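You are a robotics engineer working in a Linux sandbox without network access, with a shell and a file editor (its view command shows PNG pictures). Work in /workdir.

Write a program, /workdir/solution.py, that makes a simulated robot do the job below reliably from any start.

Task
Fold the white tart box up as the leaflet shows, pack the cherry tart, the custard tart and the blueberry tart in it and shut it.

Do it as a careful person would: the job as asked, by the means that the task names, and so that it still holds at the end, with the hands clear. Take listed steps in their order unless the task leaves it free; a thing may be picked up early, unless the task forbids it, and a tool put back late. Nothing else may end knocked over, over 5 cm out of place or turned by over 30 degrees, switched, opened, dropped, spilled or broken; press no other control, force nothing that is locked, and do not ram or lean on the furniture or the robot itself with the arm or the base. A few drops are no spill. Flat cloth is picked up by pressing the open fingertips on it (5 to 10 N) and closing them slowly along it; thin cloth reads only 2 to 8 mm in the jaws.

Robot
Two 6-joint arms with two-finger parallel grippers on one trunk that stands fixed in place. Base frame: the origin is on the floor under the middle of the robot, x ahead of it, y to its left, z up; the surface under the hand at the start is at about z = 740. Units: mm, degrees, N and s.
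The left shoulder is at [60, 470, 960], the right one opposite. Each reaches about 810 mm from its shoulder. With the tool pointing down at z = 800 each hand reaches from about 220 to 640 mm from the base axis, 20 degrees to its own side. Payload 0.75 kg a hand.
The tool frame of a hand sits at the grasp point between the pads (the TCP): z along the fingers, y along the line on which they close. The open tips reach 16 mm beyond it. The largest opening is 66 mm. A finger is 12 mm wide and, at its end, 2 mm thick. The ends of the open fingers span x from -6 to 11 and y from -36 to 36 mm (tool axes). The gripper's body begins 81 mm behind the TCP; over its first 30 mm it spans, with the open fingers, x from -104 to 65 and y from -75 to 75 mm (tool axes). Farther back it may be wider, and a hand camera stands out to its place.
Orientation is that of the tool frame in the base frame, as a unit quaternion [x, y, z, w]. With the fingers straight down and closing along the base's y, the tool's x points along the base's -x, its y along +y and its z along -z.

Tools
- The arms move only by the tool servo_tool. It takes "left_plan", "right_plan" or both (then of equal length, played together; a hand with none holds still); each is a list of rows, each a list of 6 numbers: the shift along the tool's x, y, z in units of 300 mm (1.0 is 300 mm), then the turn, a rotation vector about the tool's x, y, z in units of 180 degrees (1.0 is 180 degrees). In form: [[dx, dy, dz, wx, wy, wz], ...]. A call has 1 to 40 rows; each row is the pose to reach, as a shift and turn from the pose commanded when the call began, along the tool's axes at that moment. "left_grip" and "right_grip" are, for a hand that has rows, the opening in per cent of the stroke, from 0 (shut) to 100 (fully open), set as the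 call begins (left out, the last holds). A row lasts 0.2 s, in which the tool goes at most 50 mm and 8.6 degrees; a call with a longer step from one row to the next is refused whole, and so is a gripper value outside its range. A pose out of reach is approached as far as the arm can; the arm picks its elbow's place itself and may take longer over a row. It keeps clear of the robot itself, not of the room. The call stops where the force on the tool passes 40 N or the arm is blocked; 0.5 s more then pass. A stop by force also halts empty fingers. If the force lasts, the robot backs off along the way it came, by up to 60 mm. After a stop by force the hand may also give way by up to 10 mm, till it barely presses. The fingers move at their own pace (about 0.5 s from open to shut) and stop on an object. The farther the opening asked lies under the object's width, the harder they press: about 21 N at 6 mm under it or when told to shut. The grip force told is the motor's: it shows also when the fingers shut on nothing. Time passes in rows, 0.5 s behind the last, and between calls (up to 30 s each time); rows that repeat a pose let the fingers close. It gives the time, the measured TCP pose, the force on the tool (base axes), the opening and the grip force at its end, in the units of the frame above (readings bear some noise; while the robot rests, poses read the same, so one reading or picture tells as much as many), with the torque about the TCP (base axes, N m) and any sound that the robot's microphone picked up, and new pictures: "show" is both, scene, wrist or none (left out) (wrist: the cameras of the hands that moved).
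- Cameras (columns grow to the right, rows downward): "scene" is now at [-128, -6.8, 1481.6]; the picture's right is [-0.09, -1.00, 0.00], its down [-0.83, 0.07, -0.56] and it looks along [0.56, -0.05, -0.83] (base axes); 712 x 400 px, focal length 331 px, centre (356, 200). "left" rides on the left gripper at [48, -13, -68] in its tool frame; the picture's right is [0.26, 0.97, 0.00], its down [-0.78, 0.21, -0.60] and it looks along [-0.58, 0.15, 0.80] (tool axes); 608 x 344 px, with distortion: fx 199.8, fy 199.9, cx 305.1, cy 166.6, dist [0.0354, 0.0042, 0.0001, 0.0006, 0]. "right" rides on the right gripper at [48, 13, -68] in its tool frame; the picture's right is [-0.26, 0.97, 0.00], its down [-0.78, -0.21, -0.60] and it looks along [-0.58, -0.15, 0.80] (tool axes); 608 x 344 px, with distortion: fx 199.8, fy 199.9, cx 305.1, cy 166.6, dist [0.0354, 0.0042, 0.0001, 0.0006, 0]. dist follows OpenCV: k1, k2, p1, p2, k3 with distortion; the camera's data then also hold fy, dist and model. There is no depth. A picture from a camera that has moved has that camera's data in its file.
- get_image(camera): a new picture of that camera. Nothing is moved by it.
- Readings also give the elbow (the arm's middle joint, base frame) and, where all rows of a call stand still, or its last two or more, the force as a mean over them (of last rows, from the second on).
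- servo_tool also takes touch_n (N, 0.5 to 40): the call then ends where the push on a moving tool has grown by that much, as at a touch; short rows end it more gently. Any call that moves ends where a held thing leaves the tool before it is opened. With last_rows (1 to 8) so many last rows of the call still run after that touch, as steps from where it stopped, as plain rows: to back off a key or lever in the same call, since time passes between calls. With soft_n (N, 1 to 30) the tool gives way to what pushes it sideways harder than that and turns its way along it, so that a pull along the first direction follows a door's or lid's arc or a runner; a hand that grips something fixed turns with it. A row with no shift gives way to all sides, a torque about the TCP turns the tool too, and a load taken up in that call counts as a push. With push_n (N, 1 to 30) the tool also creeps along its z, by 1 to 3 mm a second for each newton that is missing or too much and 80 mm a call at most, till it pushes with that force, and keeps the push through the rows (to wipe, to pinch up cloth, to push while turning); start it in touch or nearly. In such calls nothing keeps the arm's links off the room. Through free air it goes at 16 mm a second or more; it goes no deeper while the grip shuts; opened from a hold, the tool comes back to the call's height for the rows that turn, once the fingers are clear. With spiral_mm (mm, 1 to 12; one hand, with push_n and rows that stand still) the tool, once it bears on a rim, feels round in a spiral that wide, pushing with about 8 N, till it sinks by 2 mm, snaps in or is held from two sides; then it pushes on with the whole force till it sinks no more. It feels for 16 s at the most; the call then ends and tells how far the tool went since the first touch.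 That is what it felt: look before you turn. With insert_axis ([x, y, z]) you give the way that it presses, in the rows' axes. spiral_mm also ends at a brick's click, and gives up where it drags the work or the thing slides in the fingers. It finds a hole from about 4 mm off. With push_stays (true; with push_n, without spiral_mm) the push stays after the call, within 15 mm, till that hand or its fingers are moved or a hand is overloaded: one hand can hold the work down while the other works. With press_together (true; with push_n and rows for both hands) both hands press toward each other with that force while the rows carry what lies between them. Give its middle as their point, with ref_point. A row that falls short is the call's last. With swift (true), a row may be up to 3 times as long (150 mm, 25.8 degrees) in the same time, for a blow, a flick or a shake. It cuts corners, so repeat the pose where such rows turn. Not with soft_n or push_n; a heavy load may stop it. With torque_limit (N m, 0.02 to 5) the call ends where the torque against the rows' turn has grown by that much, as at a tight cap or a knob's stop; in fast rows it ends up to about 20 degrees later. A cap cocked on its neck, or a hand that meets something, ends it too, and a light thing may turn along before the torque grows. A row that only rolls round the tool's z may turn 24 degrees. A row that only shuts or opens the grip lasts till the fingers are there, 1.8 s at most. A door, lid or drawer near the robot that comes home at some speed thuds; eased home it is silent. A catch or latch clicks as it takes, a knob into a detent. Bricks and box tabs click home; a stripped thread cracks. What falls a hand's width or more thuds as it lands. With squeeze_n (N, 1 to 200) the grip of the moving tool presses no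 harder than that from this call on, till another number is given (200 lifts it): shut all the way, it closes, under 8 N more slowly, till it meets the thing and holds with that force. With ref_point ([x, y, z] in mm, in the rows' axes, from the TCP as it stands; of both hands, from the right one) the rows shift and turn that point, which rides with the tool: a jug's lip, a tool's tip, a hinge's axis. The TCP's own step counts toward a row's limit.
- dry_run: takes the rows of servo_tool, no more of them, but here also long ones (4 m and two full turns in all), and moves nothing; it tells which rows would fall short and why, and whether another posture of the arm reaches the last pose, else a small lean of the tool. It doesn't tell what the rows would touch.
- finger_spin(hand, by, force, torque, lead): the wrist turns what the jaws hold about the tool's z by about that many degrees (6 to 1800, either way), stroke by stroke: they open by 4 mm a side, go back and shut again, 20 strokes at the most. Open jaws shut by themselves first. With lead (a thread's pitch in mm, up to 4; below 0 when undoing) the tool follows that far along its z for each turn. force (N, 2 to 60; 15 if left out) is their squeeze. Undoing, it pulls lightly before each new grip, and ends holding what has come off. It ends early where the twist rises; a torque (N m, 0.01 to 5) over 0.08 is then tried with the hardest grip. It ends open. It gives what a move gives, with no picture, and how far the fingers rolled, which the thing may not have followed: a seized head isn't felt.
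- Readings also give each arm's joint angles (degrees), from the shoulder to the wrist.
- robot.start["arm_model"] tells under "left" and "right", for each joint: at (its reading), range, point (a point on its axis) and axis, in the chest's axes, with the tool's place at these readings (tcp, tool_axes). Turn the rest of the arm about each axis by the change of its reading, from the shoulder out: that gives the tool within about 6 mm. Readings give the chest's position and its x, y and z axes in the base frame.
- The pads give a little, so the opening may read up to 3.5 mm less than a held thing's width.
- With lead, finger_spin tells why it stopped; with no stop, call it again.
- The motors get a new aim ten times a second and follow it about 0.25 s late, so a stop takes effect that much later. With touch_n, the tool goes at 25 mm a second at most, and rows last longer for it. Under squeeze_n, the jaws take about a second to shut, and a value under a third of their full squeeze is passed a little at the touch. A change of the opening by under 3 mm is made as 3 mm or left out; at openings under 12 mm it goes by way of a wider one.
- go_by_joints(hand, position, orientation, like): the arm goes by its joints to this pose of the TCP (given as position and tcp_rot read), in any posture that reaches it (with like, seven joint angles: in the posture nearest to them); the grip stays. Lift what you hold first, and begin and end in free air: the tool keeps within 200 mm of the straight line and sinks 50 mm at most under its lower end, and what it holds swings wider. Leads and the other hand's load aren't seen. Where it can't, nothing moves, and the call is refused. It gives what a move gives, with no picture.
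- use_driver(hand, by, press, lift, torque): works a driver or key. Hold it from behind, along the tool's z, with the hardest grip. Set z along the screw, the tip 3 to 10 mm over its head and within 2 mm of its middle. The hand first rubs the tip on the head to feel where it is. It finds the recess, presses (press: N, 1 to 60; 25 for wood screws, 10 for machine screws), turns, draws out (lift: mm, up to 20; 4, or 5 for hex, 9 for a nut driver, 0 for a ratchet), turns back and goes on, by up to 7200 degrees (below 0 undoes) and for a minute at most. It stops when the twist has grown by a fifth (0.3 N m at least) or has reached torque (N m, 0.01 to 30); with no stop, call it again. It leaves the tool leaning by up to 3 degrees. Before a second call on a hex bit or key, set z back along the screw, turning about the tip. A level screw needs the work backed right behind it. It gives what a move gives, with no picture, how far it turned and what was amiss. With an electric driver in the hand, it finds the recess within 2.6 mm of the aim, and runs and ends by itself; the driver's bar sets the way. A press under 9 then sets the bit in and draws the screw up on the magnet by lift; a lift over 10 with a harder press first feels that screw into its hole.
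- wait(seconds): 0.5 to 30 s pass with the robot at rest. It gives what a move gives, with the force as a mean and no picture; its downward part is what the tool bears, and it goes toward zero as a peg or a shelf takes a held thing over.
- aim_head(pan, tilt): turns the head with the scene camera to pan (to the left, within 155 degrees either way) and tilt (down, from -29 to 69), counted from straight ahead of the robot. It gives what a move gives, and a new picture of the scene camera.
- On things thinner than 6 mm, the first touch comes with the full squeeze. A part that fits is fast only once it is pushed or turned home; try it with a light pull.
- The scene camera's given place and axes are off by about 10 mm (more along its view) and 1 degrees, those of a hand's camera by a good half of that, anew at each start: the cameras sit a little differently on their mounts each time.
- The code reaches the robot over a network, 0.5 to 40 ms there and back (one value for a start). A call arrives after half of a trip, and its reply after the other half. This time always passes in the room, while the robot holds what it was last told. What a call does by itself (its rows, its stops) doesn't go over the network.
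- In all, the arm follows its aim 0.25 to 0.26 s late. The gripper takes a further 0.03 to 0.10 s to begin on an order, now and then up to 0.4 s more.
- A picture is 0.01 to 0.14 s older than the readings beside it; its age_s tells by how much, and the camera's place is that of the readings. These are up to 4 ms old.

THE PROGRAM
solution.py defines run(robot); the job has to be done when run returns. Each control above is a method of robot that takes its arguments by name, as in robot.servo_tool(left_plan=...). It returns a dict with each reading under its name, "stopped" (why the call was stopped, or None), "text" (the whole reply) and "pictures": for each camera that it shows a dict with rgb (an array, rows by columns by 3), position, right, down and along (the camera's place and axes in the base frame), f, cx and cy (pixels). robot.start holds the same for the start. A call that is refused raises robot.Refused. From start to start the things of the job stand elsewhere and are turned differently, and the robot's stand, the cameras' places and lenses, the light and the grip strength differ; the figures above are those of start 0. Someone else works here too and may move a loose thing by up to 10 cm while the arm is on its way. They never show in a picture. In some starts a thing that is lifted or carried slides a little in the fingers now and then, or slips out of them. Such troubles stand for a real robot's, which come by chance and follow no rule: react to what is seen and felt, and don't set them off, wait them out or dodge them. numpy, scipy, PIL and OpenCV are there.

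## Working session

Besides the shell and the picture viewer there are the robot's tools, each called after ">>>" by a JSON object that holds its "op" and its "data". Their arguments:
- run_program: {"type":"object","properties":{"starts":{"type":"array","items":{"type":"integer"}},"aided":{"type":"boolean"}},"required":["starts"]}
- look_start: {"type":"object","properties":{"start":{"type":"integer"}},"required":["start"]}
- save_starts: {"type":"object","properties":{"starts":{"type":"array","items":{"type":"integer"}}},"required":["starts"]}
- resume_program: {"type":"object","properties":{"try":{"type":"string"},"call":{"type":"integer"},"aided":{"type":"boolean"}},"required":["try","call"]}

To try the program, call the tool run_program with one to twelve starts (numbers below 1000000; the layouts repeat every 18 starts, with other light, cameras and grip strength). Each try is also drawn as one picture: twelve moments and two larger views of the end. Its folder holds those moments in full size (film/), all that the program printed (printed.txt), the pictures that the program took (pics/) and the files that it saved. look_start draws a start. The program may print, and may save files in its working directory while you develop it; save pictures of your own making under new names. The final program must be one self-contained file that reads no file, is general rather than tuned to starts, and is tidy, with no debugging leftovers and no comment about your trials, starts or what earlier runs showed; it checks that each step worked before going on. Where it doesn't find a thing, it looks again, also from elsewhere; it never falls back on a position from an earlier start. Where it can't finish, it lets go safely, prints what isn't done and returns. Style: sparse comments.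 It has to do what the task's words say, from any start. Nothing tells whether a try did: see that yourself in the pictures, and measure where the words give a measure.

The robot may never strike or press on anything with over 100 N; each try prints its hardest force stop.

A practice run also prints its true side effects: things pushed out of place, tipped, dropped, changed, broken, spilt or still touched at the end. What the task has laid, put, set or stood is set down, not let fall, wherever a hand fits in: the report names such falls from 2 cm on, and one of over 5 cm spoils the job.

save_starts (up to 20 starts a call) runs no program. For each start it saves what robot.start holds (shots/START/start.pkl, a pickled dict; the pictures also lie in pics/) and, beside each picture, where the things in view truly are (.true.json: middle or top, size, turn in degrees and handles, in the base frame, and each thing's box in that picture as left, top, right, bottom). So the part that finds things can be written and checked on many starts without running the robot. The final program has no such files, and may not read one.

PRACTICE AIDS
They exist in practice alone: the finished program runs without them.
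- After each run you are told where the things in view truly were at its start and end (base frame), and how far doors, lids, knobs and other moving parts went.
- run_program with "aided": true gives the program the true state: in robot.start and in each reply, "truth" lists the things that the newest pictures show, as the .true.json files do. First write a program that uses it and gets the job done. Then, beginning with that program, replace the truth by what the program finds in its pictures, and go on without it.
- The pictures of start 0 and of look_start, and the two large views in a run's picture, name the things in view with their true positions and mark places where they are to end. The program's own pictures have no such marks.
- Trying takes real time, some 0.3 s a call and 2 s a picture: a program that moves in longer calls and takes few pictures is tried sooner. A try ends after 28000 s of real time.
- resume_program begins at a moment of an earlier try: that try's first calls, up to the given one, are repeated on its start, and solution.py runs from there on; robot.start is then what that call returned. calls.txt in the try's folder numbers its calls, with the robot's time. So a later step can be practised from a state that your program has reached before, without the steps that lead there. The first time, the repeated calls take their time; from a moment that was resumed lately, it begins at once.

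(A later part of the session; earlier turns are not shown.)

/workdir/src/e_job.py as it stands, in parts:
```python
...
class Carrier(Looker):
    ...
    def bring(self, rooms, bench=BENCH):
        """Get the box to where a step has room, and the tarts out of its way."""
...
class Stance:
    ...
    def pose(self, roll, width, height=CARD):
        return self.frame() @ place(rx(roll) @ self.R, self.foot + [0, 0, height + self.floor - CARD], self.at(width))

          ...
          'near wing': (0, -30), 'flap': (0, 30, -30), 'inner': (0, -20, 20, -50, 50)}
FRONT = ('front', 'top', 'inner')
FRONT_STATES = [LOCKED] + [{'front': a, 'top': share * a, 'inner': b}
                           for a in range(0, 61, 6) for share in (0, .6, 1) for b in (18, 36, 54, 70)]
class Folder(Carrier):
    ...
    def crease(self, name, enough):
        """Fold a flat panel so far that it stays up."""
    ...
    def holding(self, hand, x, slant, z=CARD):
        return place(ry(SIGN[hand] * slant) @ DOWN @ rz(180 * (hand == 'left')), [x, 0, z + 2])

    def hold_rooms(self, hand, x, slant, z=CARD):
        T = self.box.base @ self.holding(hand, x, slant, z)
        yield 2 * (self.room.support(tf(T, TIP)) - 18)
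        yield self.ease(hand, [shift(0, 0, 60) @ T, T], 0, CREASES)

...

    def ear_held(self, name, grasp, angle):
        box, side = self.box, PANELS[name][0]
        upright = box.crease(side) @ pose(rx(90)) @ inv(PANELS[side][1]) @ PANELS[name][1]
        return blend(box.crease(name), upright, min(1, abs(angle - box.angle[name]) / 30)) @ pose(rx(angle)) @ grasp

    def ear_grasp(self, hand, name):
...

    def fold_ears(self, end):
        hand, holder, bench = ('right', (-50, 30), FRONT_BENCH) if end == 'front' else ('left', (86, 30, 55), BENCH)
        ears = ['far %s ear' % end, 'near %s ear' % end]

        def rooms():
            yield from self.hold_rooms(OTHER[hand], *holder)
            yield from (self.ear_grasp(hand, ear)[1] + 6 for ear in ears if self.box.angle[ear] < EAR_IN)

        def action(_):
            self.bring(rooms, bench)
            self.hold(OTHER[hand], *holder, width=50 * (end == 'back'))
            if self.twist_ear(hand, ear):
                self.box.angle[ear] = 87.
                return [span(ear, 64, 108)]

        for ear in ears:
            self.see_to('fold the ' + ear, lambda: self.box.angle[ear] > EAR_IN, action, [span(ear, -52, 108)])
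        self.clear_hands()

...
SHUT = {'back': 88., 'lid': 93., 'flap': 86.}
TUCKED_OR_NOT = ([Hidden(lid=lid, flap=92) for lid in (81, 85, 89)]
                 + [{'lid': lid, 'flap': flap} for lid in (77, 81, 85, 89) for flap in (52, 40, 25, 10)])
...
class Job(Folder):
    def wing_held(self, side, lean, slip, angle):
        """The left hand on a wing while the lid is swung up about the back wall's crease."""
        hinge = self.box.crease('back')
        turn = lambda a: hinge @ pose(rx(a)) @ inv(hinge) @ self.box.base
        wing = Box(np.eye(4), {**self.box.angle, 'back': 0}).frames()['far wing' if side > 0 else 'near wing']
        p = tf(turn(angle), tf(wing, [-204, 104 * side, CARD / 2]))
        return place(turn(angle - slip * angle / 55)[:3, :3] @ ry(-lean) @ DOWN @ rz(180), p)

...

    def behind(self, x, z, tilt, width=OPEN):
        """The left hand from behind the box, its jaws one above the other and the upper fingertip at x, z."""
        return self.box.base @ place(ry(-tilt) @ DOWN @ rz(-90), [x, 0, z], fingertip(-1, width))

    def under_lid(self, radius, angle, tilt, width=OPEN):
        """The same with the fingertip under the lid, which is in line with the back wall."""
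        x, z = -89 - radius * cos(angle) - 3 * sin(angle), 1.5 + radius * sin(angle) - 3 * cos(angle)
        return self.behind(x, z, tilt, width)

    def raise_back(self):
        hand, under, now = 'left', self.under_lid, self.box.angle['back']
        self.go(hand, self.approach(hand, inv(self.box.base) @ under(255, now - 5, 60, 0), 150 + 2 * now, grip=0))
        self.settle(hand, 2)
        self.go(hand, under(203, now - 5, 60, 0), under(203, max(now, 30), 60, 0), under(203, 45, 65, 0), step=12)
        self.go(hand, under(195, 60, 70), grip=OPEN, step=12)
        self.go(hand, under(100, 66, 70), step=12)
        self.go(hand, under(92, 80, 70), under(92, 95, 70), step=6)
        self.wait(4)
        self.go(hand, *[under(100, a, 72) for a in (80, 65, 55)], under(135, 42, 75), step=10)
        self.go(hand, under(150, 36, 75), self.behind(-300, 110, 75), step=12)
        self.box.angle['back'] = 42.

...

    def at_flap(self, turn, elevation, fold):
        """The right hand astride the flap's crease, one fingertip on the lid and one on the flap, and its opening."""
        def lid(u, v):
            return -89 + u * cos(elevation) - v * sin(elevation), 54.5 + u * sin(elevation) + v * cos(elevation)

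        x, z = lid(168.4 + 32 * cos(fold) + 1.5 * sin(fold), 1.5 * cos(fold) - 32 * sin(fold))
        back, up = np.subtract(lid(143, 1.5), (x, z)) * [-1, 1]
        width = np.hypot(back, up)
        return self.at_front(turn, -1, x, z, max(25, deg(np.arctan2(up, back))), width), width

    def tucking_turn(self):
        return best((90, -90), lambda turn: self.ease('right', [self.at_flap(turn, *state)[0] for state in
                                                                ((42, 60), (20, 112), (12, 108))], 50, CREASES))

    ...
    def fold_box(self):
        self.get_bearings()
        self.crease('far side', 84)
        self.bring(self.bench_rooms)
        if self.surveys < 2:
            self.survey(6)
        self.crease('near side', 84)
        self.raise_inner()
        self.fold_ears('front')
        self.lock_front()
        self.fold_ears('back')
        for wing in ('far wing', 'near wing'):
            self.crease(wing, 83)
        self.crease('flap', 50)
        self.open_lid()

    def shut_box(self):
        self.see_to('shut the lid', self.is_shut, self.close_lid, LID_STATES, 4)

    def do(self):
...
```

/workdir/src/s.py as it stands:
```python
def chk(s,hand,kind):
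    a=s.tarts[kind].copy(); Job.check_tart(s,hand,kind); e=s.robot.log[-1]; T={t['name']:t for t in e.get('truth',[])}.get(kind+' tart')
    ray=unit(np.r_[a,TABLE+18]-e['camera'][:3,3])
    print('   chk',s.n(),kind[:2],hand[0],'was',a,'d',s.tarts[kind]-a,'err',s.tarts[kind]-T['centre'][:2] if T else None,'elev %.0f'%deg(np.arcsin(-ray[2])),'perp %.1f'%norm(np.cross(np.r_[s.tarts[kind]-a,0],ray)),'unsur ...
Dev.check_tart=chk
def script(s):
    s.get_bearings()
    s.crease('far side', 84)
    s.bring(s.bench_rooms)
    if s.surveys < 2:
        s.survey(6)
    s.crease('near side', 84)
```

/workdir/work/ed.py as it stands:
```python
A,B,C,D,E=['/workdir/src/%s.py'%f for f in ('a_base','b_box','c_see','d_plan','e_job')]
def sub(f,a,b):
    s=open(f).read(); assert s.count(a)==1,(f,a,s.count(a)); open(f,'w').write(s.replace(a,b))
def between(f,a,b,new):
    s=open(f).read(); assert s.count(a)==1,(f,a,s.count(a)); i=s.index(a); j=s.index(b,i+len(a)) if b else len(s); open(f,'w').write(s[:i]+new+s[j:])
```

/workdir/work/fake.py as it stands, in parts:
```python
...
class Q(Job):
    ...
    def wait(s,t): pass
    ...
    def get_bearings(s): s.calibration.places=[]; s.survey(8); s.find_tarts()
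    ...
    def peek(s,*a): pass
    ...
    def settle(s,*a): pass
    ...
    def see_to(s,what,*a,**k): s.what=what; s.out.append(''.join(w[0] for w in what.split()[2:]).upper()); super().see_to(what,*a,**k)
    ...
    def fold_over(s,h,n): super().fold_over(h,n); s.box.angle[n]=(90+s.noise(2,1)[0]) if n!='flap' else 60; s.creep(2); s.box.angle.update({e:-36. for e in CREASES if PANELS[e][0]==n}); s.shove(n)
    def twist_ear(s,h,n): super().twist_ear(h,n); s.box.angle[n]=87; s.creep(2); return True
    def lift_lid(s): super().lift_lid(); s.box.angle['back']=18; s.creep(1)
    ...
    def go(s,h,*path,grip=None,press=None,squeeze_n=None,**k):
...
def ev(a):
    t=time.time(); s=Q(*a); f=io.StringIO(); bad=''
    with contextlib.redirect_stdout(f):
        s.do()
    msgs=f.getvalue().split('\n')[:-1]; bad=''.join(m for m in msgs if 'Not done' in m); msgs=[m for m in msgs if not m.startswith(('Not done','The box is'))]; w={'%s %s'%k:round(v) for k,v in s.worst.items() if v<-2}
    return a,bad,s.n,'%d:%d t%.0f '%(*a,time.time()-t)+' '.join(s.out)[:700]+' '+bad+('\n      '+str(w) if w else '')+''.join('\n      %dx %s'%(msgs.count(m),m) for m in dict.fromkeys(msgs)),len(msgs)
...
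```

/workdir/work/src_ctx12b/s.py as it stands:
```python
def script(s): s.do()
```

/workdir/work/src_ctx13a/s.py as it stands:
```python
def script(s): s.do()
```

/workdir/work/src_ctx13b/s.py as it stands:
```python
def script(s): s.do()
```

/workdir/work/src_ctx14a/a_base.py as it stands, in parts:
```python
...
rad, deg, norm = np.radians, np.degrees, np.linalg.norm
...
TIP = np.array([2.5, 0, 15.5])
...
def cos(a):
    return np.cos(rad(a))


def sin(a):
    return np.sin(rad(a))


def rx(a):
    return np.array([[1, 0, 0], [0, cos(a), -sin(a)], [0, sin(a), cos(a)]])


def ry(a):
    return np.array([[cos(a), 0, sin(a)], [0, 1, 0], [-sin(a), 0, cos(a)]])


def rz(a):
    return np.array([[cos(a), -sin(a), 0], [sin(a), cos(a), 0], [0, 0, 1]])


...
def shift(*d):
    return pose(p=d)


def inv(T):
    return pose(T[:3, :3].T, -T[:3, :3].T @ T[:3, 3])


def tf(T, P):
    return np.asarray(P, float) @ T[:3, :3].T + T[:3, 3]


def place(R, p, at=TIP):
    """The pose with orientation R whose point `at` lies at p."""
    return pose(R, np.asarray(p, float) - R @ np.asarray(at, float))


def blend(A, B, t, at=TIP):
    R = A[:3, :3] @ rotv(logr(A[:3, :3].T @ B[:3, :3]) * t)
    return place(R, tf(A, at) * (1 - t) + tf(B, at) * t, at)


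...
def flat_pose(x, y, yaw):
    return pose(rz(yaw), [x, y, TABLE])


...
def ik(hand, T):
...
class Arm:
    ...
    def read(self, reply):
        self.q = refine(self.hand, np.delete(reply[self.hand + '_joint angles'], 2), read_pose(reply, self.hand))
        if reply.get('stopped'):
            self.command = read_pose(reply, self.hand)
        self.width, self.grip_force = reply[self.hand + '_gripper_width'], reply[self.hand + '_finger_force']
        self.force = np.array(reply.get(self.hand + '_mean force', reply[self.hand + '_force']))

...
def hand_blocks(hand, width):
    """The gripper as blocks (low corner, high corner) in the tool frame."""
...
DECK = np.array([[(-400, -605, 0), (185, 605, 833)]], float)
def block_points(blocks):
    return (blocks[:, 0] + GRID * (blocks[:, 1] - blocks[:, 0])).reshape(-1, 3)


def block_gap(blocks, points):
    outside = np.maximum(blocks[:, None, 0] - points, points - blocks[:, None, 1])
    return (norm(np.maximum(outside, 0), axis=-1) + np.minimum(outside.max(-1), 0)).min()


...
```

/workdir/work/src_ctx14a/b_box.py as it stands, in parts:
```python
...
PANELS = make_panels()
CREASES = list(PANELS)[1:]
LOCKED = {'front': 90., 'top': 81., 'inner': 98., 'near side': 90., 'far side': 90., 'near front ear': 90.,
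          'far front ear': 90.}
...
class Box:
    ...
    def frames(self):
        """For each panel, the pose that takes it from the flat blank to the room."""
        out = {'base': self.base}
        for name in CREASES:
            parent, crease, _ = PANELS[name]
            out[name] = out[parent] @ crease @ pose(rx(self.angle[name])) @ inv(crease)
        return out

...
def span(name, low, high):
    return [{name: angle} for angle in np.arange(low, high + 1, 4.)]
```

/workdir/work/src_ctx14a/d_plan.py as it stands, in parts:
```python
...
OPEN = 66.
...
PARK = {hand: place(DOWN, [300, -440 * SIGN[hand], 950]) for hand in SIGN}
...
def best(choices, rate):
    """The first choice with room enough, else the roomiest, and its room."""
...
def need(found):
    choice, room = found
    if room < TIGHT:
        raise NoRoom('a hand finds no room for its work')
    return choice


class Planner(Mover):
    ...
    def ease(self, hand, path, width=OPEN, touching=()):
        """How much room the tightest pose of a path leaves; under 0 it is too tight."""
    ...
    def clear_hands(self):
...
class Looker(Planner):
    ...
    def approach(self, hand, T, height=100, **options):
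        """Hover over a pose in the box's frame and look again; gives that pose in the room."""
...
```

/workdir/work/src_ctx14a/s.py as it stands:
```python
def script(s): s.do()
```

```bash
cd /workdir && cat > work/k1.py <<'EOF'
exec(open('work/fake.py').read().split("def ev(a)")[0])
s=Q(1); s.tarts={}
ANG={**LOCKED,'near back ear':87,'far back ear':87,'back':43,'lid':2,'flap':18}
def held(name,grasp,a): return s.box.crease(name)@pose(rx(a))@grasp
def g(up,slant,spin,x,r): return place(rz(-up*slant)@ry(-90*up)@rz(spin),[up*x,r,0])
for P in [(435,-15,-82),(415,-15,-76),(395,-30,-82),(435,20,-70),(395,-45,-88)]:
    s.box=Box(flat_pose(*P),ANG)
    for hold in ((30,15),(83,45,57)):
        s.arm['right'].goal=s.box.base@s.holding('right',*hold); s.arm['right'].width=0
        print(P,hold)
        for name,up in (('far wing',-1),('near wing',1)):
            row=[]
            for slant in (0,10,20,30,45):
                r=[]
                for spin in (90,-90):
                    G=g(up,slant,spin,35,35); poses=[held(name,G,a) for a in np.linspace(0,155,9)]
                    r.append(round(s.ease('left',[poses[0]@shift(0,0,-55)]+poses,5,CREASES)))
                row.append((slant,r))
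            print('  ',name,row)
        for e in (43,30):
            row=[]
            for slant in (90,75,60,45):
                r=[]
                for spin in (90,-90):
                    G=g(-1,slant,spin,30,24); poses=[]
                    for a,b in zip(np.linspace(18,125,8),np.linspace(43,e,8)):
                        s.box.angle['back']=b; poses.append(held('flap',G,a))
                    s.box.angle['back']=43
                    r.append(round(s.ease('left',[poses[0]@shift(0,0,-55)]+poses,5,CREASES)))
                row.append((slant,r))
            print('   flap e',e,row)
EOF
OMP_NUM_THREADS=1 python3 work/k1.py
```

```text
(435, -15, -82) (30, 15)
   far wing [(0, [1, -13]), (10, [25, -20]), (20, [48, -22]), (30, [12, -21]), (45, [-999, -999])]
   near wing [(0, [62, -999]), (10, [45, -999]), (20, [22, -999]), (30, [2, -999]), (45, [-999, -999])]
   flap e 43 [(90, [-999, -999]), (75, [-999, -999]), (60, [-999, -999]), (45, [-107, -999])]
   flap e 30 [(90, [-999, -999]), (75, [-999, -999]), (60, [-999, -999]), (45, [-111, -999])]
(435, -15, -82) (83, 45, 57)
   far wing [(0, [1, -13]), (10, [25, -20]), (20, [48, -22]), (30, [12, -21]), (45, [-999, -999])]
   near wing [(0, [62, -999]), (10, [45, -999]), (20, [22, -999]), (30, [2, -999]), (45, [-999, -999])]
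   flap e 43 [(90, [-999, -999]), (75, [-999, -999]), (60, [-999, -999]), (45, [-107, -999])]
   flap e 30 [(90, [-999, -999]), (75, [-999, -999]), (60, [-999, -999]), (45, [-111, -999])]
(415, -15, -76) (30, 15)
   far wing [(0, [9, -19]), (10, [32, -101]), (20, [20, -103]), (30, [-9, -104]), (45, [-999, -999])]
   near wing [(0, [28, -999]), (10, [16, -999]), (20, [-9, -999]), (30, [-999, -999]), (45, [-999, -999])]
   flap e 43 [(90, [-999, -999]), (75, [-999, -999]), (60, [-999, -999]), (45, [-108, -999])]
   flap e 30 [(90, [-999, -999]), (75, [-999, -999]), (60, [-999, -999]), (45, [-109, -999])]
(415, -15, -76) (83, 45, 57)
   far wing [(0, [9, -19]), (10, [32, -101]), (20, [20, -103]), (30, [-9, -104]), (45, [-999, -999])]
   near wing [(0, [28, -999]), (10, [16, -999]), (20, [-9, -999]), (30, [-999, -999]), (45, [-999, -999])]
   flap e 43 [(90, [-999, -999]), (75, [-999, -999]), (60, [-999, -999]), (45, [-108, -999])]
   flap e 30 [(90, [-999, -999]), (75, [-999, -999]), (60, [-999, -999]), (45, [-109, -999])]
(395, -30, -82) (30, 15)
   far wing [(0, [9, -19]), (10, [32, -100]), (20, [34, -101]), (30, [4, -102]), (45, [-999, -999])]
   near wing [(0, [39, -999]), (10, [22, -999]), (20, [-3, -999]), (30, [-99, -999]), (45, [-999, -999])]
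   flap e 43 [(90, [-999, -999]), (75, [-999, -999]), (60, [-999, -999]), (45, [-108, -999])]
   flap e 30 [(90, [-999, -999]), (75, [-999, -999]), (60, [-999, -999]), (45, [-111, -999])]
(395, -30, -82) (83, 45, 57)
   far wing [(0, [9, -19]), (10, [32, -100]), (20, [34, -101]), (30, [4, -102]), (45, [-999, -999])]
   near wing [(0, [39, -999]), (10, [22, -999]), (20, [-3, -999]), (30, [-99, -999]), (45, [-999, -999])]
   flap e 43 [(90, [-999, -999]), (75, [-999, -999]), (60, [-999, -999]), (45, [-108, -999])]
   flap e 30 [(90, [-999, -999]), (75, [-999, -999]), (60, [-999, -999]), (45, [-111, -999])]
(435, 20, -70) (30, 15)
   far wing [(0, [16, -100]), (10, [39, -103]), (20, [16, -999]), (30, [-11, -999]), (45, [-999, -999])]
   near wing [(0, [12, -999]), (10, [12, -999]), (20, [-23, -999]), (30, [-999, -999]), (45, [-999, -999])]
   flap e 43 [(90, [-999, -999]), (75, [-999, -999]), (60, [-124, -999]), (45, [-109, -999])]
   flap e 30 [(90, [-999, -999]), (75, [-999, -999]), (60, [-126, -999]), (45, [-109, -999])]
(435, 20, -70) (83, 45, 57)
   far wing [(0, [16, -100]), (10, [39, -103]), (20, [16, -999]), (30, [-11, -999]), (45, [-999, -999])]
   near wing [(0, [12, -999]), (10, [12, -999]), (20, [-23, -999]), (30, [-999, -999]), (45, [-999, -999])]
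   flap e 43 [(90, [-999, -999]), (75, [-999, -999]), (60, [-124, -999]), (45, [-109, -999])]
   flap e 30 [(90, [-999, -999]), (75, [-999, -999]), (60, [-126, -999]), (45, [-109, -999])]
(395, -45, -88) (30, 15)
   far wing [(0, [0, -12]), (10, [23, -18]), (20, [54, -19]), (30, [15, -17]), (45, [-999, -104])]
   near wing [(0, [58, -999]), (10, [41, -999]), (20, [17, -999]), (30, [-4, -999]), (45, [-999, -999])]
   flap e 43 [(90, [-999, -999]), (75, [-999, -999]), (60, [-999, -999]), (45, [-107, -999])]
   flap e 30 [(90, [-999, -999]), (75, [-999, -999]), (60, [-999, -999]), (45, [-111, -999])]
(395, -45, -88) (83, 45, 57)
   far wing [(0, [0, -12]), (10, [23, -18]), (20, [54, -19]), (30, [15, -17]), (45, [-999, -104])]
   near wing [(0, [58, -999]), (10, [41, -999]), (20, [17, -999]), (30, [-4, -999]), (45, [-999, -999])]
   flap e 43 [(90, [-999, -999]), (75, [-999, -999]), (60, [-999, -999]), (45, [-107, -999])]
   flap e 30 [(90, [-999, -999]), (75, [-999, -999]), (60, [-999, -999]), (45, [-111, -999])]
```

```bash
cd /workdir && cat > work/k2.py <<'EOF'
exec(open('work/k1.py').read().split("for P in")[0])
for P in [(435,-15,-82),(435,20,-70)]:
  s.box=Box(flat_pose(*P),ANG)
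  for slant in (90,60,45,30,15):
    print(P,slant)
    for a,b in ((18,43),(45,40),(72,37),(100,34),(125,30)):
        s.box.angle['back']=b
        T=held('flap',g(-1,slant,90,50,24),a)
        w=T[:3,3]-T[:3,2]*200
        print('   ',a,ik('left',T),w.round(),round(block_gap(DECK,tf(T,block_points(hand_blocks('left',5))))))
EOF
OMP_NUM_THREADS=1 python3 work/k2.py
```

```text
(435, -15, -82) 90
    18 [  47.5   73.6   76.9 -113.6  163.7    7. ] [366. 137. 726.] 104
    45 [  40.3   73.9   90.5 -171.4  166.5  -40. ] [354. 221. 697.] 99
    72 [ 30.2  71.3 104.3 136.1 156.  -81.5] [342. 306. 701.] 92
    100 [ 18.1  64.2 117.8 114.3 134.9 -92.5] [331. 381. 737.] 88
    125 [  9.1  55.2 127.1 106.1 113.7 -92.4] [325. 428. 782.] 86
(435, -15, -82) 60
    18 [ 59.6  64.4  97.5 -97.  141.9  16.6] [257. 134. 751.] 34
    45 [  54.6   66.7  108.8 -118.9  147.9   -1.8] [247. 207. 725.] 24
    72 [  47.    66.7  121.1 -151.5  151.   -31.2] [236. 281. 726.] 14
    100 [ 36.4  62.9 133.8 170.8 143.6 -67.5] [227. 347. 756.] 6
    125 [ 27.   56.6 143.3 152.4 127.8 -87.6] [221. 388. 793.] 1
(435, -15, -82) 45
    18 [ 65.3  57.4 108.1 -94.2 129.5  17.1] [210. 143. 781.] -11
    45 [  62.    60.1  117.4 -109.3  134.1    0.9] [202. 203. 758.] -20
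    72 [  57.2   60.7  127.8 -128.3  137.   -19.6] [193. 263. 758.] -27
    100 [  50.7   58.4  138.7 -151.4  134.8  -46.4] [186. 316. 780.] -30
    125 [  44.6   54.4  146.8 -168.   126.9  -68.8] [181. 351. 806.] -32
(435, -15, -82) 30
    18 [ 70.1  48.8 118.3 -93.7 116.4  16.1] [173. 158. 820.] -26
    45 [  68.3   51.1  125.1 -104.   119.1   -0.7] [167. 200. 802.] -33
    72 [  66.    51.9  132.6 -115.5  119.8  -19.3] [161. 242. 799.] -35
    100 [  63.2   50.4  140.4 -127.7  117.2  -41. ] [156. 280. 810.] -37
    125 [  60.7   48.5  146.1 -136.4  112.1  -59.6] [152. 306. 824.] -43
(435, -15, -82) 15
    18 [ 73.2  38.5 127.7 -95.  102.5  13.7] [148. 178. 866.] -21
    45 [  72.5   40.2  131.3 -100.8  103.5   -5.5] [145. 200. 854.] -23
    72 [  71.8   41.1  135.  -106.6  102.9  -25.5] [142. 221. 847.] -38
    100 [  71.    41.2  138.6 -112.   100.3  -47.1] [139. 240. 846.] -41
    125 [  70.2   41.9  141.3 -115.3   97.2  -64.8] [137. 255. 844.] -38
(435, 20, -70) 90
    18 [ 48.9  70.7  86.4 -74.7 170.2  34.5] [336. 154. 726.] 58
    45 [  43.8   72.2  100.5 -163.7  175.3  -47.5] [307. 234. 697.] 46
    72 [  35.6   71.5  115.4  131.7  164.3 -104.6] [277. 315. 701.] 31
    100 [  23.7   66.8  130.7  117.   144.3 -111.9] [251. 386. 737.] 19
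    125 [  12.8   59.3  142.   112.7  123.  -111.3] [235. 430. 782.] 13
(435, 20, -70) 60
    18 [ 63.5  63.9  99.5 -79.5 146.6  19.4] [230. 129. 751.] 2
    45 [ 62.   66.6 111.7 -95.8 149.7   2.6] [205. 198. 725.] -24
    72 [  59.4   67.6  125.1 -115.8  151.1  -17.9] [179. 268. 726.] -48
    100 [  55.3   66.   139.3 -140.9  148.9  -44.4] [156. 331. 756.] -60
    125 [  50.7   62.7  150.4 -160.4  141.7  -66.8] [142. 370. 793.] -69
(435, 20, -70) 45
    18 [ 70.3  57.6 107.3 -78.  133.9  16.6] [182. 128. 781.] -45
    45 [ 70.4  60.1 117.4 -89.2 135.    0.6] [162. 184. 758.] -65
    72 [  70.5   60.9  128.5 -100.9  133.8  -16.2] [141. 242. 758.] -65
    100 [  70.6   59.1  140.3 -113.5  129.   -35.2] [122. 292. 780.] -71
    125 [  70.7   56.2  149.2 -122.8  121.7  -51.3] [111. 325. 806.] -65
(435, 20, -70) 30
    18 [ 76.1  49.4 115.4 -77.2 120.9  13.9] [143. 135. 820.] -40
    45 [ 77.   51.3 122.6 -84.8 120.7  -3.5] [128. 175. 802.] -61
    72 [ 78.1  51.7 130.5 -92.4 117.9 -21.4] [114. 215. 799.] -70
    100 [ 79.5  50.  138.6 -99.8 112.  -41. ] [101. 251. 810.] -77
    125 [  80.7   48.   144.5 -104.5  104.7  -57.5] [ 92. 275. 824.] -58
(435, 20, -70) 15
    18 [ 80.4  39.6 123.3 -77.3 107.8  10.7] [114. 149. 866.] -21
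    45 [ 81.2  40.9 127.1 -81.4 107.1  -9.2] [107. 170. 854.] -23
    72 [ 82.   41.6 130.9 -85.4 104.7 -29.4] [ 99. 190. 847.] -38
    100 [ 82.9  41.4 134.6 -88.8 100.5 -51.1] [ 93. 208. 846.] -41
    125 [ 83.7  41.8 137.3 -90.3  95.8 -68.6] [ 87. 222. 844.] -47
```

```bash
cd /workdir && sed -i 's/place(rz(-up\*slant)/place(rz(up*slant)/' work/k1.py && sed -i 's/for hold in ((30,15),(83,45,57))/for hold in ((30,15),)/' work/k1.py && OMP_NUM_THREADS=1 python3 work/k1.py; OMP_NUM_THREADS=1 python3 work/k2.py | head -20
```

```text
(435, -15, -82) (30, 15)
   far wing [(0, [1, -13]), (10, [-16, 3]), (20, [-101, 22]), (30, [-999, -99]), (45, [-999, -999])]
   near wing [(0, [62, -999]), (10, [15, -999]), (20, [-105, -999]), (30, [-999, -3]), (45, [-999, -11])]
   flap e 43 [(90, [-116, -117]), (75, [-103, -103]), (60, [1, 2]), (45, [22, 29])]
   flap e 30 [(90, [-14, -15]), (75, [28, 27]), (60, [1, 2]), (45, [-8, 37])]
(415, -15, -76) (30, 15)
   far wing [(0, [9, -19]), (10, [-5, 7]), (20, [-17, -13]), (30, [-101, -99]), (45, [-999, 32])]
   near wing [(0, [28, -999]), (10, [-102, -999]), (20, [-999, -13]), (30, [-999, 5]), (45, [-999, -11])]
   flap e 43 [(90, [-119, -119]), (75, [-108, -108]), (60, [-17, -18]), (45, [17, 23])]
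   flap e 30 [(90, [-20, -21]), (75, [12, 12]), (60, [-1, 31]), (45, [-17, 5])]
(395, -30, -82) (30, 15)
   far wing [(0, [9, -19]), (10, [-7, 1]), (20, [-22, 4]), (30, [-103, -101]), (45, [-999, -15])]
   near wing [(0, [39, -999]), (10, [-11, -999]), (20, [-999, -103]), (30, [-999, 5]), (45, [-999, -11])]
   flap e 43 [(90, [-116, -117]), (75, [-105, -105]), (60, [-3, -4]), (45, [17, 23])]
   flap e 30 [(90, [-14, -15]), (75, [17, 21]), (60, [-1, 17]), (45, [-17, 3])]
(435, 20, -70) (30, 15)
   far wing [(0, [16, -100]), (10, [3, 1]), (20, [-22, -99]), (30, [-22, -20]), (45, [-103, 55])]
   near wing [(0, [12, -999]), (10, [-999, -999]), (20, [-999, 6]), (30, [-999, 5]), (45, [-999, -11])]
   flap e 43 [(90, [-117, -117]), (75, [-108, -108]), (60, [-20, -20]), (45, [17, 17])]
   flap e 30 [(90, [-13, -13]), (75, [15, 14]), (60, [-1, 37]), (45, [-17, 9])]
(395, -45, -88) (30, 15)
   far wing [(0, [0, -12]), (10, [-18, 2]), (20, [-102, 29]), (30, [-999, -20]), (45, [-999, -999])]
   near wing [(0, [58, -999]), (10, [24, -999]), (20, [-103, -999]), (30, [-999, -12]), (45, [-999, -11])]
   flap e 43 [(90, [-115, -116]), (75, [-102, -102]), (60, [-3, -2]), (45, [18, 29])]
   flap e 30 [(90, [-12, -14]), (75, [24, 30]), (60, [-3, -2]), (45, [-14, 19])]
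(435, -15, -82) 90
    18 [  27.2   -2.1  122.5   30.3   47.4 -163.2] [ 334.  330. 1110.] 173
    45 [  38.5    6.4  108.1    2.3   63.4 -134.5] [ 346.  242. 1127.] 173
    72 [  46.8   20.3   92.8  -12.    84.4 -122.2] [ 358.  152. 1103.] 170
    100 [  52.    37.6   77.1  -22.   106.  -118.2] [ 370.   74. 1036.] 127
    125 [  54.1   52.6   66.2  -30.4  121.7 -118.8] [375.  34. 951.] 81
(435, -15, -82) 60
    18 [ 44.9 -11.  138.6 -34.3  16.7 -89.8] [ 229.  301. 1083.] 105
    45 [ 53.6  -1.4 124.6 -36.2  45.1 -94.2] [ 240.  226. 1097.] 113
    72 [ 59.4  12.6 110.8 -38.6  68.5 -99.9] [ 251.  148. 1075.] 94
    100 [  62.8   28.9   97.6  -42.6   89.  -107.2] [ 260.   80. 1016.] 62
    125 [  64.2   42.7   89.4  -47.6  102.9 -113.7] [265.  47. 939.] 28
(435, -15, -82) 45
    18 [ 56.2  -7.8 143.1 -87.8  29.8 -29.1] [ 187.  280. 1052.] 67
    45 [ 61.6   0.2 130.9 -61.9  47.5 -65.5] [ 196.  218. 1063.] 71
    72 [ 65.3  12.3 119.  -55.2  66.  -83.6] [ 205.  154. 1042.] 54
    100 [ 67.6  26.6 107.9 -54.8  83.2 -97.7] [213.  99. 991.] 31
    125 [  68.5   39.   101.2  -57.4   95.  -107.5] [217.  72. 925.] 9
(435, -15, -82) 30
    18 [ 65.7   1.1 144.2 -99.2  51.1  -8.4] [ 157.  255. 1012.] 32
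```

```bash
cd /workdir && cat > /tmp/e.py <<'EOF'
exec(open('work/ed.py').read())
between(E,"    def ear_held(self, name, grasp, angle):","    def fold_ears(self, end):",'''    def held(self, name, grasp, angle):
        """The hand on a panel that it has turned to an angle; an ear draws its side upright."""
        box, parent = self.box, PANELS[name][0]
        crease = box.crease(name)
        if 'ear' in name:
            upright = box.crease(parent) @ pose(rx(90)) @ inv(PANELS[parent][1]) @ PANELS[name][1]
            crease = blend(crease, upright, min(1, abs(angle - box.angle[name]) / 30))
        return crease @ pose(rx(angle)) @ grasp

    def twisting_grasp(self, hand, name):
        """How the hand best takes a panel by its faces, slanted to its crease, and the room that it has."""
        def room(grasp):
            poses = [self.held(name, grasp, a) for a in np.linspace(self.box.angle[name], last, 7)]
            touching = name, PANELS[name][0], 'flap'
            return self.ease(hand, [poses[0] @ shift(0, 0, -55)] + poses, 20, touching)

        holds, last, _, _ = TWISTS[name.split()[-1]]
        end = -1 if name == 'flap' else np.sign(self.box.crease(name)[2, 0])
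        return best([place(rz(end * slant) @ ry(-90 * end) @ rz(spin), [end * along, radius, 0])
                     for slant, along, radius in holds for spin in (90, -90)], room)

    def twist(self, hand, name):
        """Take a panel by its faces and twist it round its crease; gives the states that it may be left in."""
        grasp, (_, last, seconds, rest) = need(self.twisting_grasp(hand, name)), TWISTS[name.split()[-1]]
        held = lambda *angles: [self.held(name, grasp, a) for a in angles]
        back = shift(0, 0, -55)
        ready = inv(self.box.base) @ held(self.box.angle[name])[0] @ back
        self.approach(hand, ready, tf(ready, TIP)[2], grip=40)
        now = self.box.angle[name]
        self.go(hand, held(now)[0] @ back, *held(now), step=15)
        self.settle(hand, 1.5)
        self.peek('at')
        self.go(hand, *held(now), grip=0, squeeze_n=18 if 'ear' in name else 200, hold=4, free=False)
        self.peek('shut')
        for a in np.linspace(now, last, 4)[1:]:
            self.go(hand, *held(*np.linspace(a - (last - now) / 3, a, 7)[1:]), free=False)
            self.peek('a%.0f' % a)
        self.wait(seconds)
        self.peek('waited')
        kept = self.arm[hand].width > 1.2
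        self.go(hand, *held(*np.linspace(last, rest, 8)[1:]), free=False)
        self.go(hand, *held(rest), grip=24, hold=2, free=False)
        self.go(hand, held(rest)[0] @ back)
        self.peek('left')
        if kept:
            self.box.angle[name] = rest
            return span(name, rest - 24, rest + 20)

''')
sub(E,"self.ear_grasp(hand, ear)[1]","self.twisting_grasp(hand, ear)[1]")
sub(E,'''            if self.twist_ear(hand, ear):
                self.box.angle[ear] = 87.
                return [span(ear, 64, 108)]
''','''            return self.twist(hand, ear)
''')
sub(E,"            return span(name, rest - 24, rest + 20)","            return [span(name, rest - 24, rest + 20)]")
sub(E,"FRONT = ('front', 'top', 'inner')\n","""# For each kind of panel: holds (slant, place along the crease, radius), the angle to twist it to, the seconds to
# keep it there, and the angle that it springs back to.
TWISTS = {'ear': ([(-slant, 11, 40 - slant / 8) for slant in (10, 20, 0, 30, -10, -20)], 150, 4, 88.),
          'wing': ([(slant, 30, 35) for slant in (20, 15, 25, 10, 30, 5, 0)], 145, 12, 88.),
          'flap': ([(slant, along, 24) for slant in (60, 52, 68, 45) for along in (0, -25)], 122, .5, 58.)}
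FRONT = ('front', 'top', 'inner')
""")
between(E,"    def wing_held(self, side, lean, slip, angle):","    def behind(self","")
between(E,"    def raise_back(self):","    def at_flap(self",'''    def under_flap(self, depth):
        """The same with the jaws shut and their tip below the flap's edge, or some way in under it."""
        x, _, z = tf(Box(np.eye(4), self.box.angle).frames()['flap'], [-356, 0, 0])
        slope = deg(np.arctan2(z, -89 - x))
        x, z = x + depth * cos(slope) - 16 * sin(slope), max(3.5, z - depth * sin(slope) - 16 * cos(slope))
        return self.behind(x, z, np.interp(z, [5, 50], [45, 60]), 0), slope

    def raise_back(self):
        """A finger gets under the flap, lifts the lid, slides down it and stands the back wall up."""
        hand, under = 'left', self.under_lid
        ready = inv(self.box.base) @ self.under_flap(-18)[0]
        self.go(hand, self.approach(hand, ready, tf(ready, TIP)[2] + 100, grip=0), step=15)
        self.settle(hand)
        T, now = self.under_flap(9)
        self.go(hand, T, step=6, free=False)
        self.peek('under')
        for step in ((254, 6, 48), (250, 14, 58), (238, 30, 62), (215, 45, 67)):
            if step[1] > now:
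                self.go(hand, under(*step, 0), step=10, free=False)
                self.peek('lift')
        self.go(hand, under(195, 60, 70), grip=OPEN, step=12)
        self.go(hand, under(100, 66, 70), step=12)
        self.go(hand, under(92, 80, 70), under(92, 95, 70), step=6)
        self.wait(4)
        self.peek('up')
        self.go(hand, *[under(100, a, 72) for a in (80, 65, 55)], under(135, 42, 75), step=10)
        self.go(hand, under(150, 36, 75), self.behind(-320, 110, 75), step=12)
        self.peek('out')
        self.box.angle['back'] = 42.

    def lid_rooms(self):
        yield from self.hold_rooms('right', 80, 45, 60)
        yield self.ease('left', [self.under_lid(238, 30, 62, 0), self.under_lid(195, 60, 70),
                                 self.behind(-320, 110, 75), self.under_lid(92, 95, 70)], OPEN, CREASES)
        if self.box.angle['back'] < 35:
            yield self.ease('left', [self.under_flap(depth)[0] for depth in (-18, 9)], 0, CREASES) + 15
        else:
            yield self.tucking_turn()[1]

    def open_lid(self):
        def action(_):
            if self.box.angle['back'] < 6:
                self.crease('flap', 20)
            self.bring(self.lid_rooms)
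            self.hold('right', 30, 15)
            self.raise_back()

        self.see_to('raise the back wall', lambda: self.box.angle['back'] > 35, action, [BACK_STATES], 6)

    def fold_in(self, name, enough):
        """Fold a wing or the flap of the raised lid."""
        def rooms():
            yield from self.hold_rooms('right', 30, 15)
            yield self.twisting_grasp('left', name)[1] + 6

        def action(_):
            self.bring(rooms)
            self.hold('right', 30, 15)
            return self.twist('left', name)

        self.see_to('fold the ' + name, lambda: self.box.angle[name] > enough, action,
                    [BACK_STATES, span(name, 0, 108)])

''')
sub(E,"TUCKED_OR_NOT = (","BACK_STATES = [{'back': back, 'lid': lid} for back in range(0, 57, 4) for lid in (0, 6, 12, 18)]\nTUCKED_OR_NOT = (")
sub(E,'''        for wing in ('far wing', 'near wing'):
            self.crease(wing, 83)
        self.crease('flap', 50)
        self.open_lid()
''','''        self.open_lid()
        self.fold_in('far wing', 83)
        self.fold_in('near wing', 83)
        self.fold_in('flap', 50)
''')
EOF
python3 /tmp/e.py
cat > src/s.py <<'EOF'
def script(s):
    s.get_bearings()
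    s.open_lid()
    s.fold_in('far wing', 83)
    s.fold_in('near wing', 83)
    s.fold_in('flap', 50)
    s.clear_hands(); s.peek('end')
EOF
sed -i "s/def twist_ear(s,h,n): super().twist_ear(h,n); s.box.angle\[n\]=87; s.creep(2); return True/def twist(s,h,n): super().twist(h,n); s.creep(1 if 'ear' not in n else 2)/; /def lift_lid(s)/d" work/fake.py
export OMP_NUM_THREADS=1; time python3 work/fake.py 0 0,1,2,3,4,5,8,12 -v 2>&1 | cut -c1-420
```

```text
0:0 t17 [405 266 -23]ch(355,37) cu(522,-59) bl(615,45) | SV FS bl:l(560,65)42/42 cu:r(590,-190)16/16 ch:r(545,-255)8/8 bl:l(635,160)24/24 [435 20 -70 g28] SV NS IW FFE [395 -30 -82 g93] Not done: fold the box, pack the tarts, shut the box (could not fold the far front ear).
1:0 t3 [388 39 -96]ch(397,-339) cu(274,-266) bl(498,-368) | SV FS SV NS IW FFE Not done: fold the box, pack the tarts, shut the box (could not fold the far front ear).
2:0 t3 [395 27 -72]ch(568,-279) cu(444,-247) bl(316,-269) | SV FS SV NS IW FFE cu:r(365,-310)8/8 [395 -30 -82 g78] Not done: fold the box, pack the tarts, shut the box (could not fold the far front ear).
3:0 t18 [462 34 -107]ch(267,-274) cu(369,-310) bl(545,-369) | SV FS drag[382 94 -107 g49] [435 20 -70 g50] SV NS IW FFE [395 -30 -82 g50] Not done: fold the box, pack the tarts, shut the box (could not fold the far front ear).
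4:0 t17 [437 5 -99]ch(396,-294) cu(588,-271) bl(295,-316) | SV FS drag[377 45 -99 g107] [435 20 -70 g124] SV NS IW FFE [395 -30 -82 g124] Not done: fold the box, pack the tarts, shut the box (could not fold the far front ear).
5:0 t16 [316 259 -57]ch(455,-103) cu(569,186) bl(546,27) | SV FS ch:r(590,-190)8/8 bl:l(565,85)24/24 [435 20 -70 g74] SV NS IW FFE [395 -30 -82 g79] Not done: fold the box, pack the tarts, shut the box (could not fold the far front ear).
8:0 t15 [397 5 -94]ch(278,-252) cu(487,-296) bl(589,-265) | SV FS drag[377 25 -94 g81] [435 20 -70 g56] SV NS IW FFE [395 -30 -82 g56] Not done: fold the box, pack the tarts, shut the box (could not fold the far front ear).
12:0 t15 [417 -8 -93]ch(585,-252) cu(325,-323) bl(498,-298) | SV FS drag[377 12 -93 g92] [435 20 -70 g57] SV NS IW FFE [395 -30 -82 g57] Not done: fold the box, pack the tarts, shut the box (could not fold the far front ear).
failed [(0, 0), (1, 0), (2, 0), (3, 0), (4, 0), (5, 0), (8, 0), (12, 0)] of 8 carries 0.875
real	0m54.331s
user	1m41.071s
sys	0m0.193s
```

```bash
cd /workdir && cat > /tmp/e.py <<'EOF'
exec(open('work/ed.py').read())
sub(E,"back = shift(0, 0, -55)","back = shift(0, 0, -66)")
sub(E,"poses[0] @ shift(0, 0, -55)]","poses[0] @ shift(0, 0, -60)]")
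sub(E,"tf(ready, TIP)[2], grip=40)","tf(ready, TIP)[2], grip=36)")
sub('work/fake.py',"def twist(s,h,n): super().twist(h,n); ","def twist(s,h,n): super().twist(h,n); s.box.angle[n]=TWISTS[n.split()[-1]][3]; ")
EOF
python3 /tmp/e.py; export OMP_NUM_THREADS=1; time python3 work/fake.py 0 0,1,2,3,5,8 -v 2>&1 | cut -c1-520
```

```text
0:0 t56 [405 266 -23]ch(355,37) cu(522,-59) bl(615,45) | SV FS bl:l(560,65)42/42 cu:r(590,-190)16/16 ch:r(545,-255)8/8 bl:l(635,160)24/24 [435 20 -70 g28] SV NS IW FFE [395 -30 -82 g93] NFE FW FBE NBE BW F FW NW [435 60 -76 g160] Not done: fold the box, pack the tarts, shut the box (could not fold the near wing).
      {'fold the near wing j': -2}
      5x fold the near wing: a hand finds no room for its work
1:0 t44 [388 39 -96]ch(397,-339) cu(274,-266) bl(498,-368) | SV FS SV NS IW FFE NFE FW FBE NBE BW F FW NW [435 60 -76 g148] Not done: fold the box, pack the tarts, shut the box (could not fold the near wing).
      {'fold the near wing j': -2}
      5x fold the near wing: a hand finds no room for its work
2:0 t41 [395 27 -72]ch(568,-279) cu(444,-247) bl(316,-269) | SV FS SV NS IW FFE cu:r(365,-310)8/8 [395 -30 -82 g78] NFE FW FBE NBE BW F FW NW [435 60 -76 g89] Not done: fold the box, pack the tarts, shut the box (could not fold the near wing).
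      {'fold the near wing j': -2}
      5x fold the near wing: a hand finds no room for its work
3:0 t55 [462 34 -107]ch(267,-274) cu(369,-310) bl(545,-369) | SV FS drag[382 94 -107 g49] [435 20 -70 g50] SV NS IW FFE [395 -30 -82 g50] NFE FW FBE NBE BW F FW NW [435 60 -76 g106] Not done: fold the box, pack the tarts, shut the box (could not fold the near wing).
      {'fold the near wing j': -2}
      5x fold the near wing: a hand finds no room for its work
5:0 t55 [316 259 -57]ch(455,-103) cu(569,186) bl(546,27) | SV FS ch:r(590,-190)8/8 bl:l(565,85)24/24 [435 20 -70 g74] SV NS IW FFE [395 -30 -82 g79] NFE FW FBE NBE BW F FW NW [435 60 -76 g146] Not done: fold the box, pack the tarts, shut the box (could not fold the near wing).
      {'fold the near wing j': -2}
      5x fold the near wing: a hand finds no room for its work
8:0 t54 [397 5 -94]ch(278,-252) cu(487,-296) bl(589,-265) | SV FS drag[377 25 -94 g81] [435 20 -70 g56] SV NS IW FFE [395 -30 -82 g56] NFE FW cu:r(515,-280)8/8 FBE NBE BW F FW NW [435 60 -76 g91] Not done: fold the box, pack the tarts, shut the box (could not fold the near wing).
      {'fold the near wing j': -2}
      5x fold the near wing: a hand finds no room for its work
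failed [(0, 0), (1, 0), (2, 0), (3, 0), (5, 0), (8, 0)] of 6 carries 1.3333333333333333
real	2m45.852s
user	5m3.630s
sys	0m0.208s
```

```bash
cd /workdir && cat > work/k3.py <<'EOF'
exec(open('work/k1.py').read().split("for P in")[0])
for P in [(435,-15,-82),(395,-30,-82),(435,20,-70)]:
  s.box=Box(flat_pose(*P),{**ANG,'flap':25})
  for name,up in (('far wing',-1),('near wing',1)):
   for slant in (30,20,10,0):
    out=[]
    for a in (0,48,96,145):
        T=held(name,g(up,slant,90,30,35),a)
        out.append(ik('left',T).round()[2:])
    rs=[]
    for spin in (90,-90):
        poses=[held(name,g(up,slant,spin,30,35),a) for a in np.linspace(0,145,7)]; poses=[poses[0]@shift(0,0,-60)]+poses
        rs+=[round(s.ease('left',poses,20,t)) for t in (CREASES,(name,'lid','flap'))]
    print(P,name,slant,*out,rs)
EOF
OMP_NUM_THREADS=1 python3 work/k3.py
```

```text
(435, -15, -82) far wing 30 [ 58.  48.  93. 179.] [ 59.  28.  87. 148.] [ 85.  12.  58. 117.] [116.   7.  17.  80.] [-999, -999, 9, 9]
(435, -15, -82) far wing 20 [ 73.  49.  79. 175.] [ 73.  34.  73. 142.] [ 92.  25.  52. 105.] [114.  40.  24.  44.] [-102, -102, 35, 35]
(435, -15, -82) far wing 10 [ 85.  52.  66. 171.] [ 85.  43.  61. 134.] [97. 41. 49. 90.] [112.  54.  35.  28.] [-16, -16, 65, 65]
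(435, -15, -82) far wing 0 [ 95.  56.  52. 166.] [ 96.  56.  52. 122.] [101.  57.  49.  73.] [108.  60.  47.  20.] [1, 1, 32, 32]
(435, -15, -82) near wing 30 [ 152. -151.   24. -134.] [130. -19.  25. 134.] [110.  15.  52. 136.] [102.  38.  69. 153.] [-999, -999, -2, -2]
(435, -15, -82) near wing 20 [150. 158.  16. -93.] [133.  15.  18.  96.] [118.  28.  43. 123.] [111.  44.  58. 147.] [-104, -104, -999, -999]
(435, -15, -82) near wing 10 [146. 105.  21. -47.] [135.  56.  22.  51.] [125.  47.  37. 103.] [120.  54.  47. 138.] [13, 13, -999, -999]
(435, -15, -82) near wing 0 [141.  82.  33. -31.] [136.  75.  33.  27.] [131.  71.  36.  78.] [129.  71.  38. 123.] [61, 61, -999, -999]
(395, -30, -82) far wing 30 [ 73.  49.  87. 175.] [ 72.  29.  80. 148.] [ 93.  11.  55. 121.] [121.  -5.  16.  97.] [-103, -103, 3, 3]
(395, -30, -82) far wing 20 [ 85.  51.  74. 172.] [ 84.  35.  68. 142.] [ 99.  25.  48. 108.] [120.  39.  20.  50.] [-22, -22, 18, 18]
(395, -30, -82) far wing 10 [ 95.  54.  61. 168.] [ 95.  45.  56. 133.] [105.  42.  44.  90.] [119.  57.  31.  28.] [-8, -8, 61, 61]
(395, -30, -82) far wing 0 [105.  60.  48. 163.] [104.  59.  47. 120.] [109.  60.  45.  72.] [116.  64.  43.  18.] [9, 9, 26, 26]
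(395, -30, -82) near wing 30 [ 153. -131.   28. -145.] [132. -26.  27. 148.] [114.  14.  50. 142.] [109.  40.  65. 154.] [-999, -999, 2, 2]
(395, -30, -82) near wing 20 [ 152. -169.   15. -117.] [136.   0.  17. 117.] [122.  27.  40. 129.] [118.  46.  54. 149.] [-999, -999, -102, -102]
(395, -30, -82) near wing 10 [150. 122.  16. -57.] [139.  53.  17.  60.] [129.  47.  32. 108.] [126.  57.  43. 139.] [-12, -12, -999, -999]
(395, -30, -82) near wing 0 [146.  90.  28. -32.] [141.  81.  28.  27.] [136.  76.  30.  78.] [134.  76.  33. 123.] [32, 32, -999, -999]
(435, 20, -70) far wing 30 [ 91.  52.  79. 171.] [ 88.  30.  72. 149.] [103.  10.  50. 128.] [128. -27.  16. 126.] [-20, -20, 5, 5]
(435, 20, -70) far wing 20 [101.  55.  67. 168.] [ 98.  37.  60. 143.] [110.  24.  42. 113.] [129.  30.  14.  65.] [-9, -9, -5, -5]
(435, 20, -70) far wing 10 [109.  59.  54. 164.] [108.  48.  49. 132.] [116.  44.  38.  93.] [128.  62.  24.  29.] [3, 3, 34, 34]
(435, 20, -70) far wing 0 [117.  67.  42. 159.] [117.  65.  41. 117.] [120.  66.  39.  70.] [126.  71.  36.  16.] [16, 16, 17, 17]
(435, 20, -70) near wing 30 [ 152. -107.   36. -154.] [132. -34.  33. 166.] [119.  12.  47. 153.] [118.  43.  58. 157.] [-999, -999, 2, 2]
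(435, 20, -70) near wing 20 [ 154. -126.   21. -145.] [138. -24.  19. 152.] [128.  23.  35. 142.] [127.  50.  47. 152.] [-999, -999, 5, 5]
(435, 20, -70) near wing 10 [153. 176.  11. -96.] [143.  30.   9.  94.] [135.  44.  25. 120.] [135.  62.  35. 142.] [-999, -999, -999, -999]
(435, 20, -70) near wing 0 [151. 108.  19. -38.] [146.  92.  18.  26.] [142.  84.  22.  79.] [142.  85.  25. 122.] [12, 12, -999, -999]
```

```bash
cd /workdir && cat > work/k4.py <<'EOF'
exec(open('work/k1.py').read().split("for P in")[0])
import traceback
for P in [(435,-15,-82),(395,-30,-82),(435,60,-76)]:
    s.box=Box(flat_pose(*P),{**ANG,'flap':28,'back':42,'lid':0,'far wing':88})
    for h,a in s.arm.items(): a.goal=PARK[h]; a.press=0
    print(P,list(s.hold_rooms('right',30,15)),s.twisting_grasp('left','near wing')[1])
    s.hold('right',30,15)
    try: s.twist('left','near wing'); print('ok')
    except Failed: print(traceback.format_exc()[-700:])
EOF
OMP_NUM_THREADS=1 python3 work/k4.py
```

```text
(435, -15, -82) [np.float32(372.35037), np.float64(45.1125010512238)] -999
Traceback (most recent call last):
  File "/workdir/work/k4.py", line 8, in <module>
    try: s.twist('left','near wing'); print('ok')
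         ~~~~~~~^^^^^^^^^^^^^^^^^^^^
  File "<string>", line 68, in twist
  File "/workdir/src/e_job.py", line 615, in twist
    grasp, (_, last, seconds, rest) = need(self.twisting_grasp(hand, name)), TWISTS[name.split()[-1]]
                                      ~~~~^^^^^^^^^^^^^^^^^^^^^^^^^^^^^^^^^
  File "/workdir/src/d_plan.py", line 26, in need
    raise NoRoom('a hand finds no room for its work')
NoRoom: a hand finds no room for its work

(395, -30, -82) [np.float32(292.35037), np.float64(72.61723919116733)] -999
Traceback (most recent call last):
  File "/workdir/work/k4.py", line 8, in <module>
    try: s.twist('left','near wing'); print('ok')
         ~~~~~~~^^^^^^^^^^^^^^^^^^^^
  File "<string>", line 68, in twist
  File "/workdir/src/e_job.py", line 615, in twist
    grasp, (_, last, seconds, rest) = need(self.twisting_grasp(hand, name)), TWISTS[name.split()[-1]]
                                      ~~~~^^^^^^^^^^^^^^^^^^^^^^^^^^^^^^^^^
  File "/workdir/src/d_plan.py", line 26, in need
    raise NoRoom('a hand finds no room for its work')
NoRoom: a hand finds no room for its work

(435, 60, -76) [np.float32(378.51532), np.float64(-99.0385968116818)] -999
Traceback (most recent call last):
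  File "/workdir/work/k4.py", line 8, in <module>
    try: s.twist('left','near wing'); print('ok')
         ~~~~~~~^^^^^^^^^^^^^^^^^^^^
  File "<string>", line 68, in twist
  File "/workdir/src/e_job.py", line 615, in twist
    grasp, (_, last, seconds, rest) = need(self.twisting_grasp(hand, name)), TWISTS[name.split()[-1]]
                                      ~~~~^^^^^^^^^^^^^^^^^^^^^^^^^^^^^^^^^
  File "/workdir/src/d_plan.py", line 26, in need
    raise NoRoom('a hand finds no room for its work')
NoRoom: a hand finds no room for its work
```

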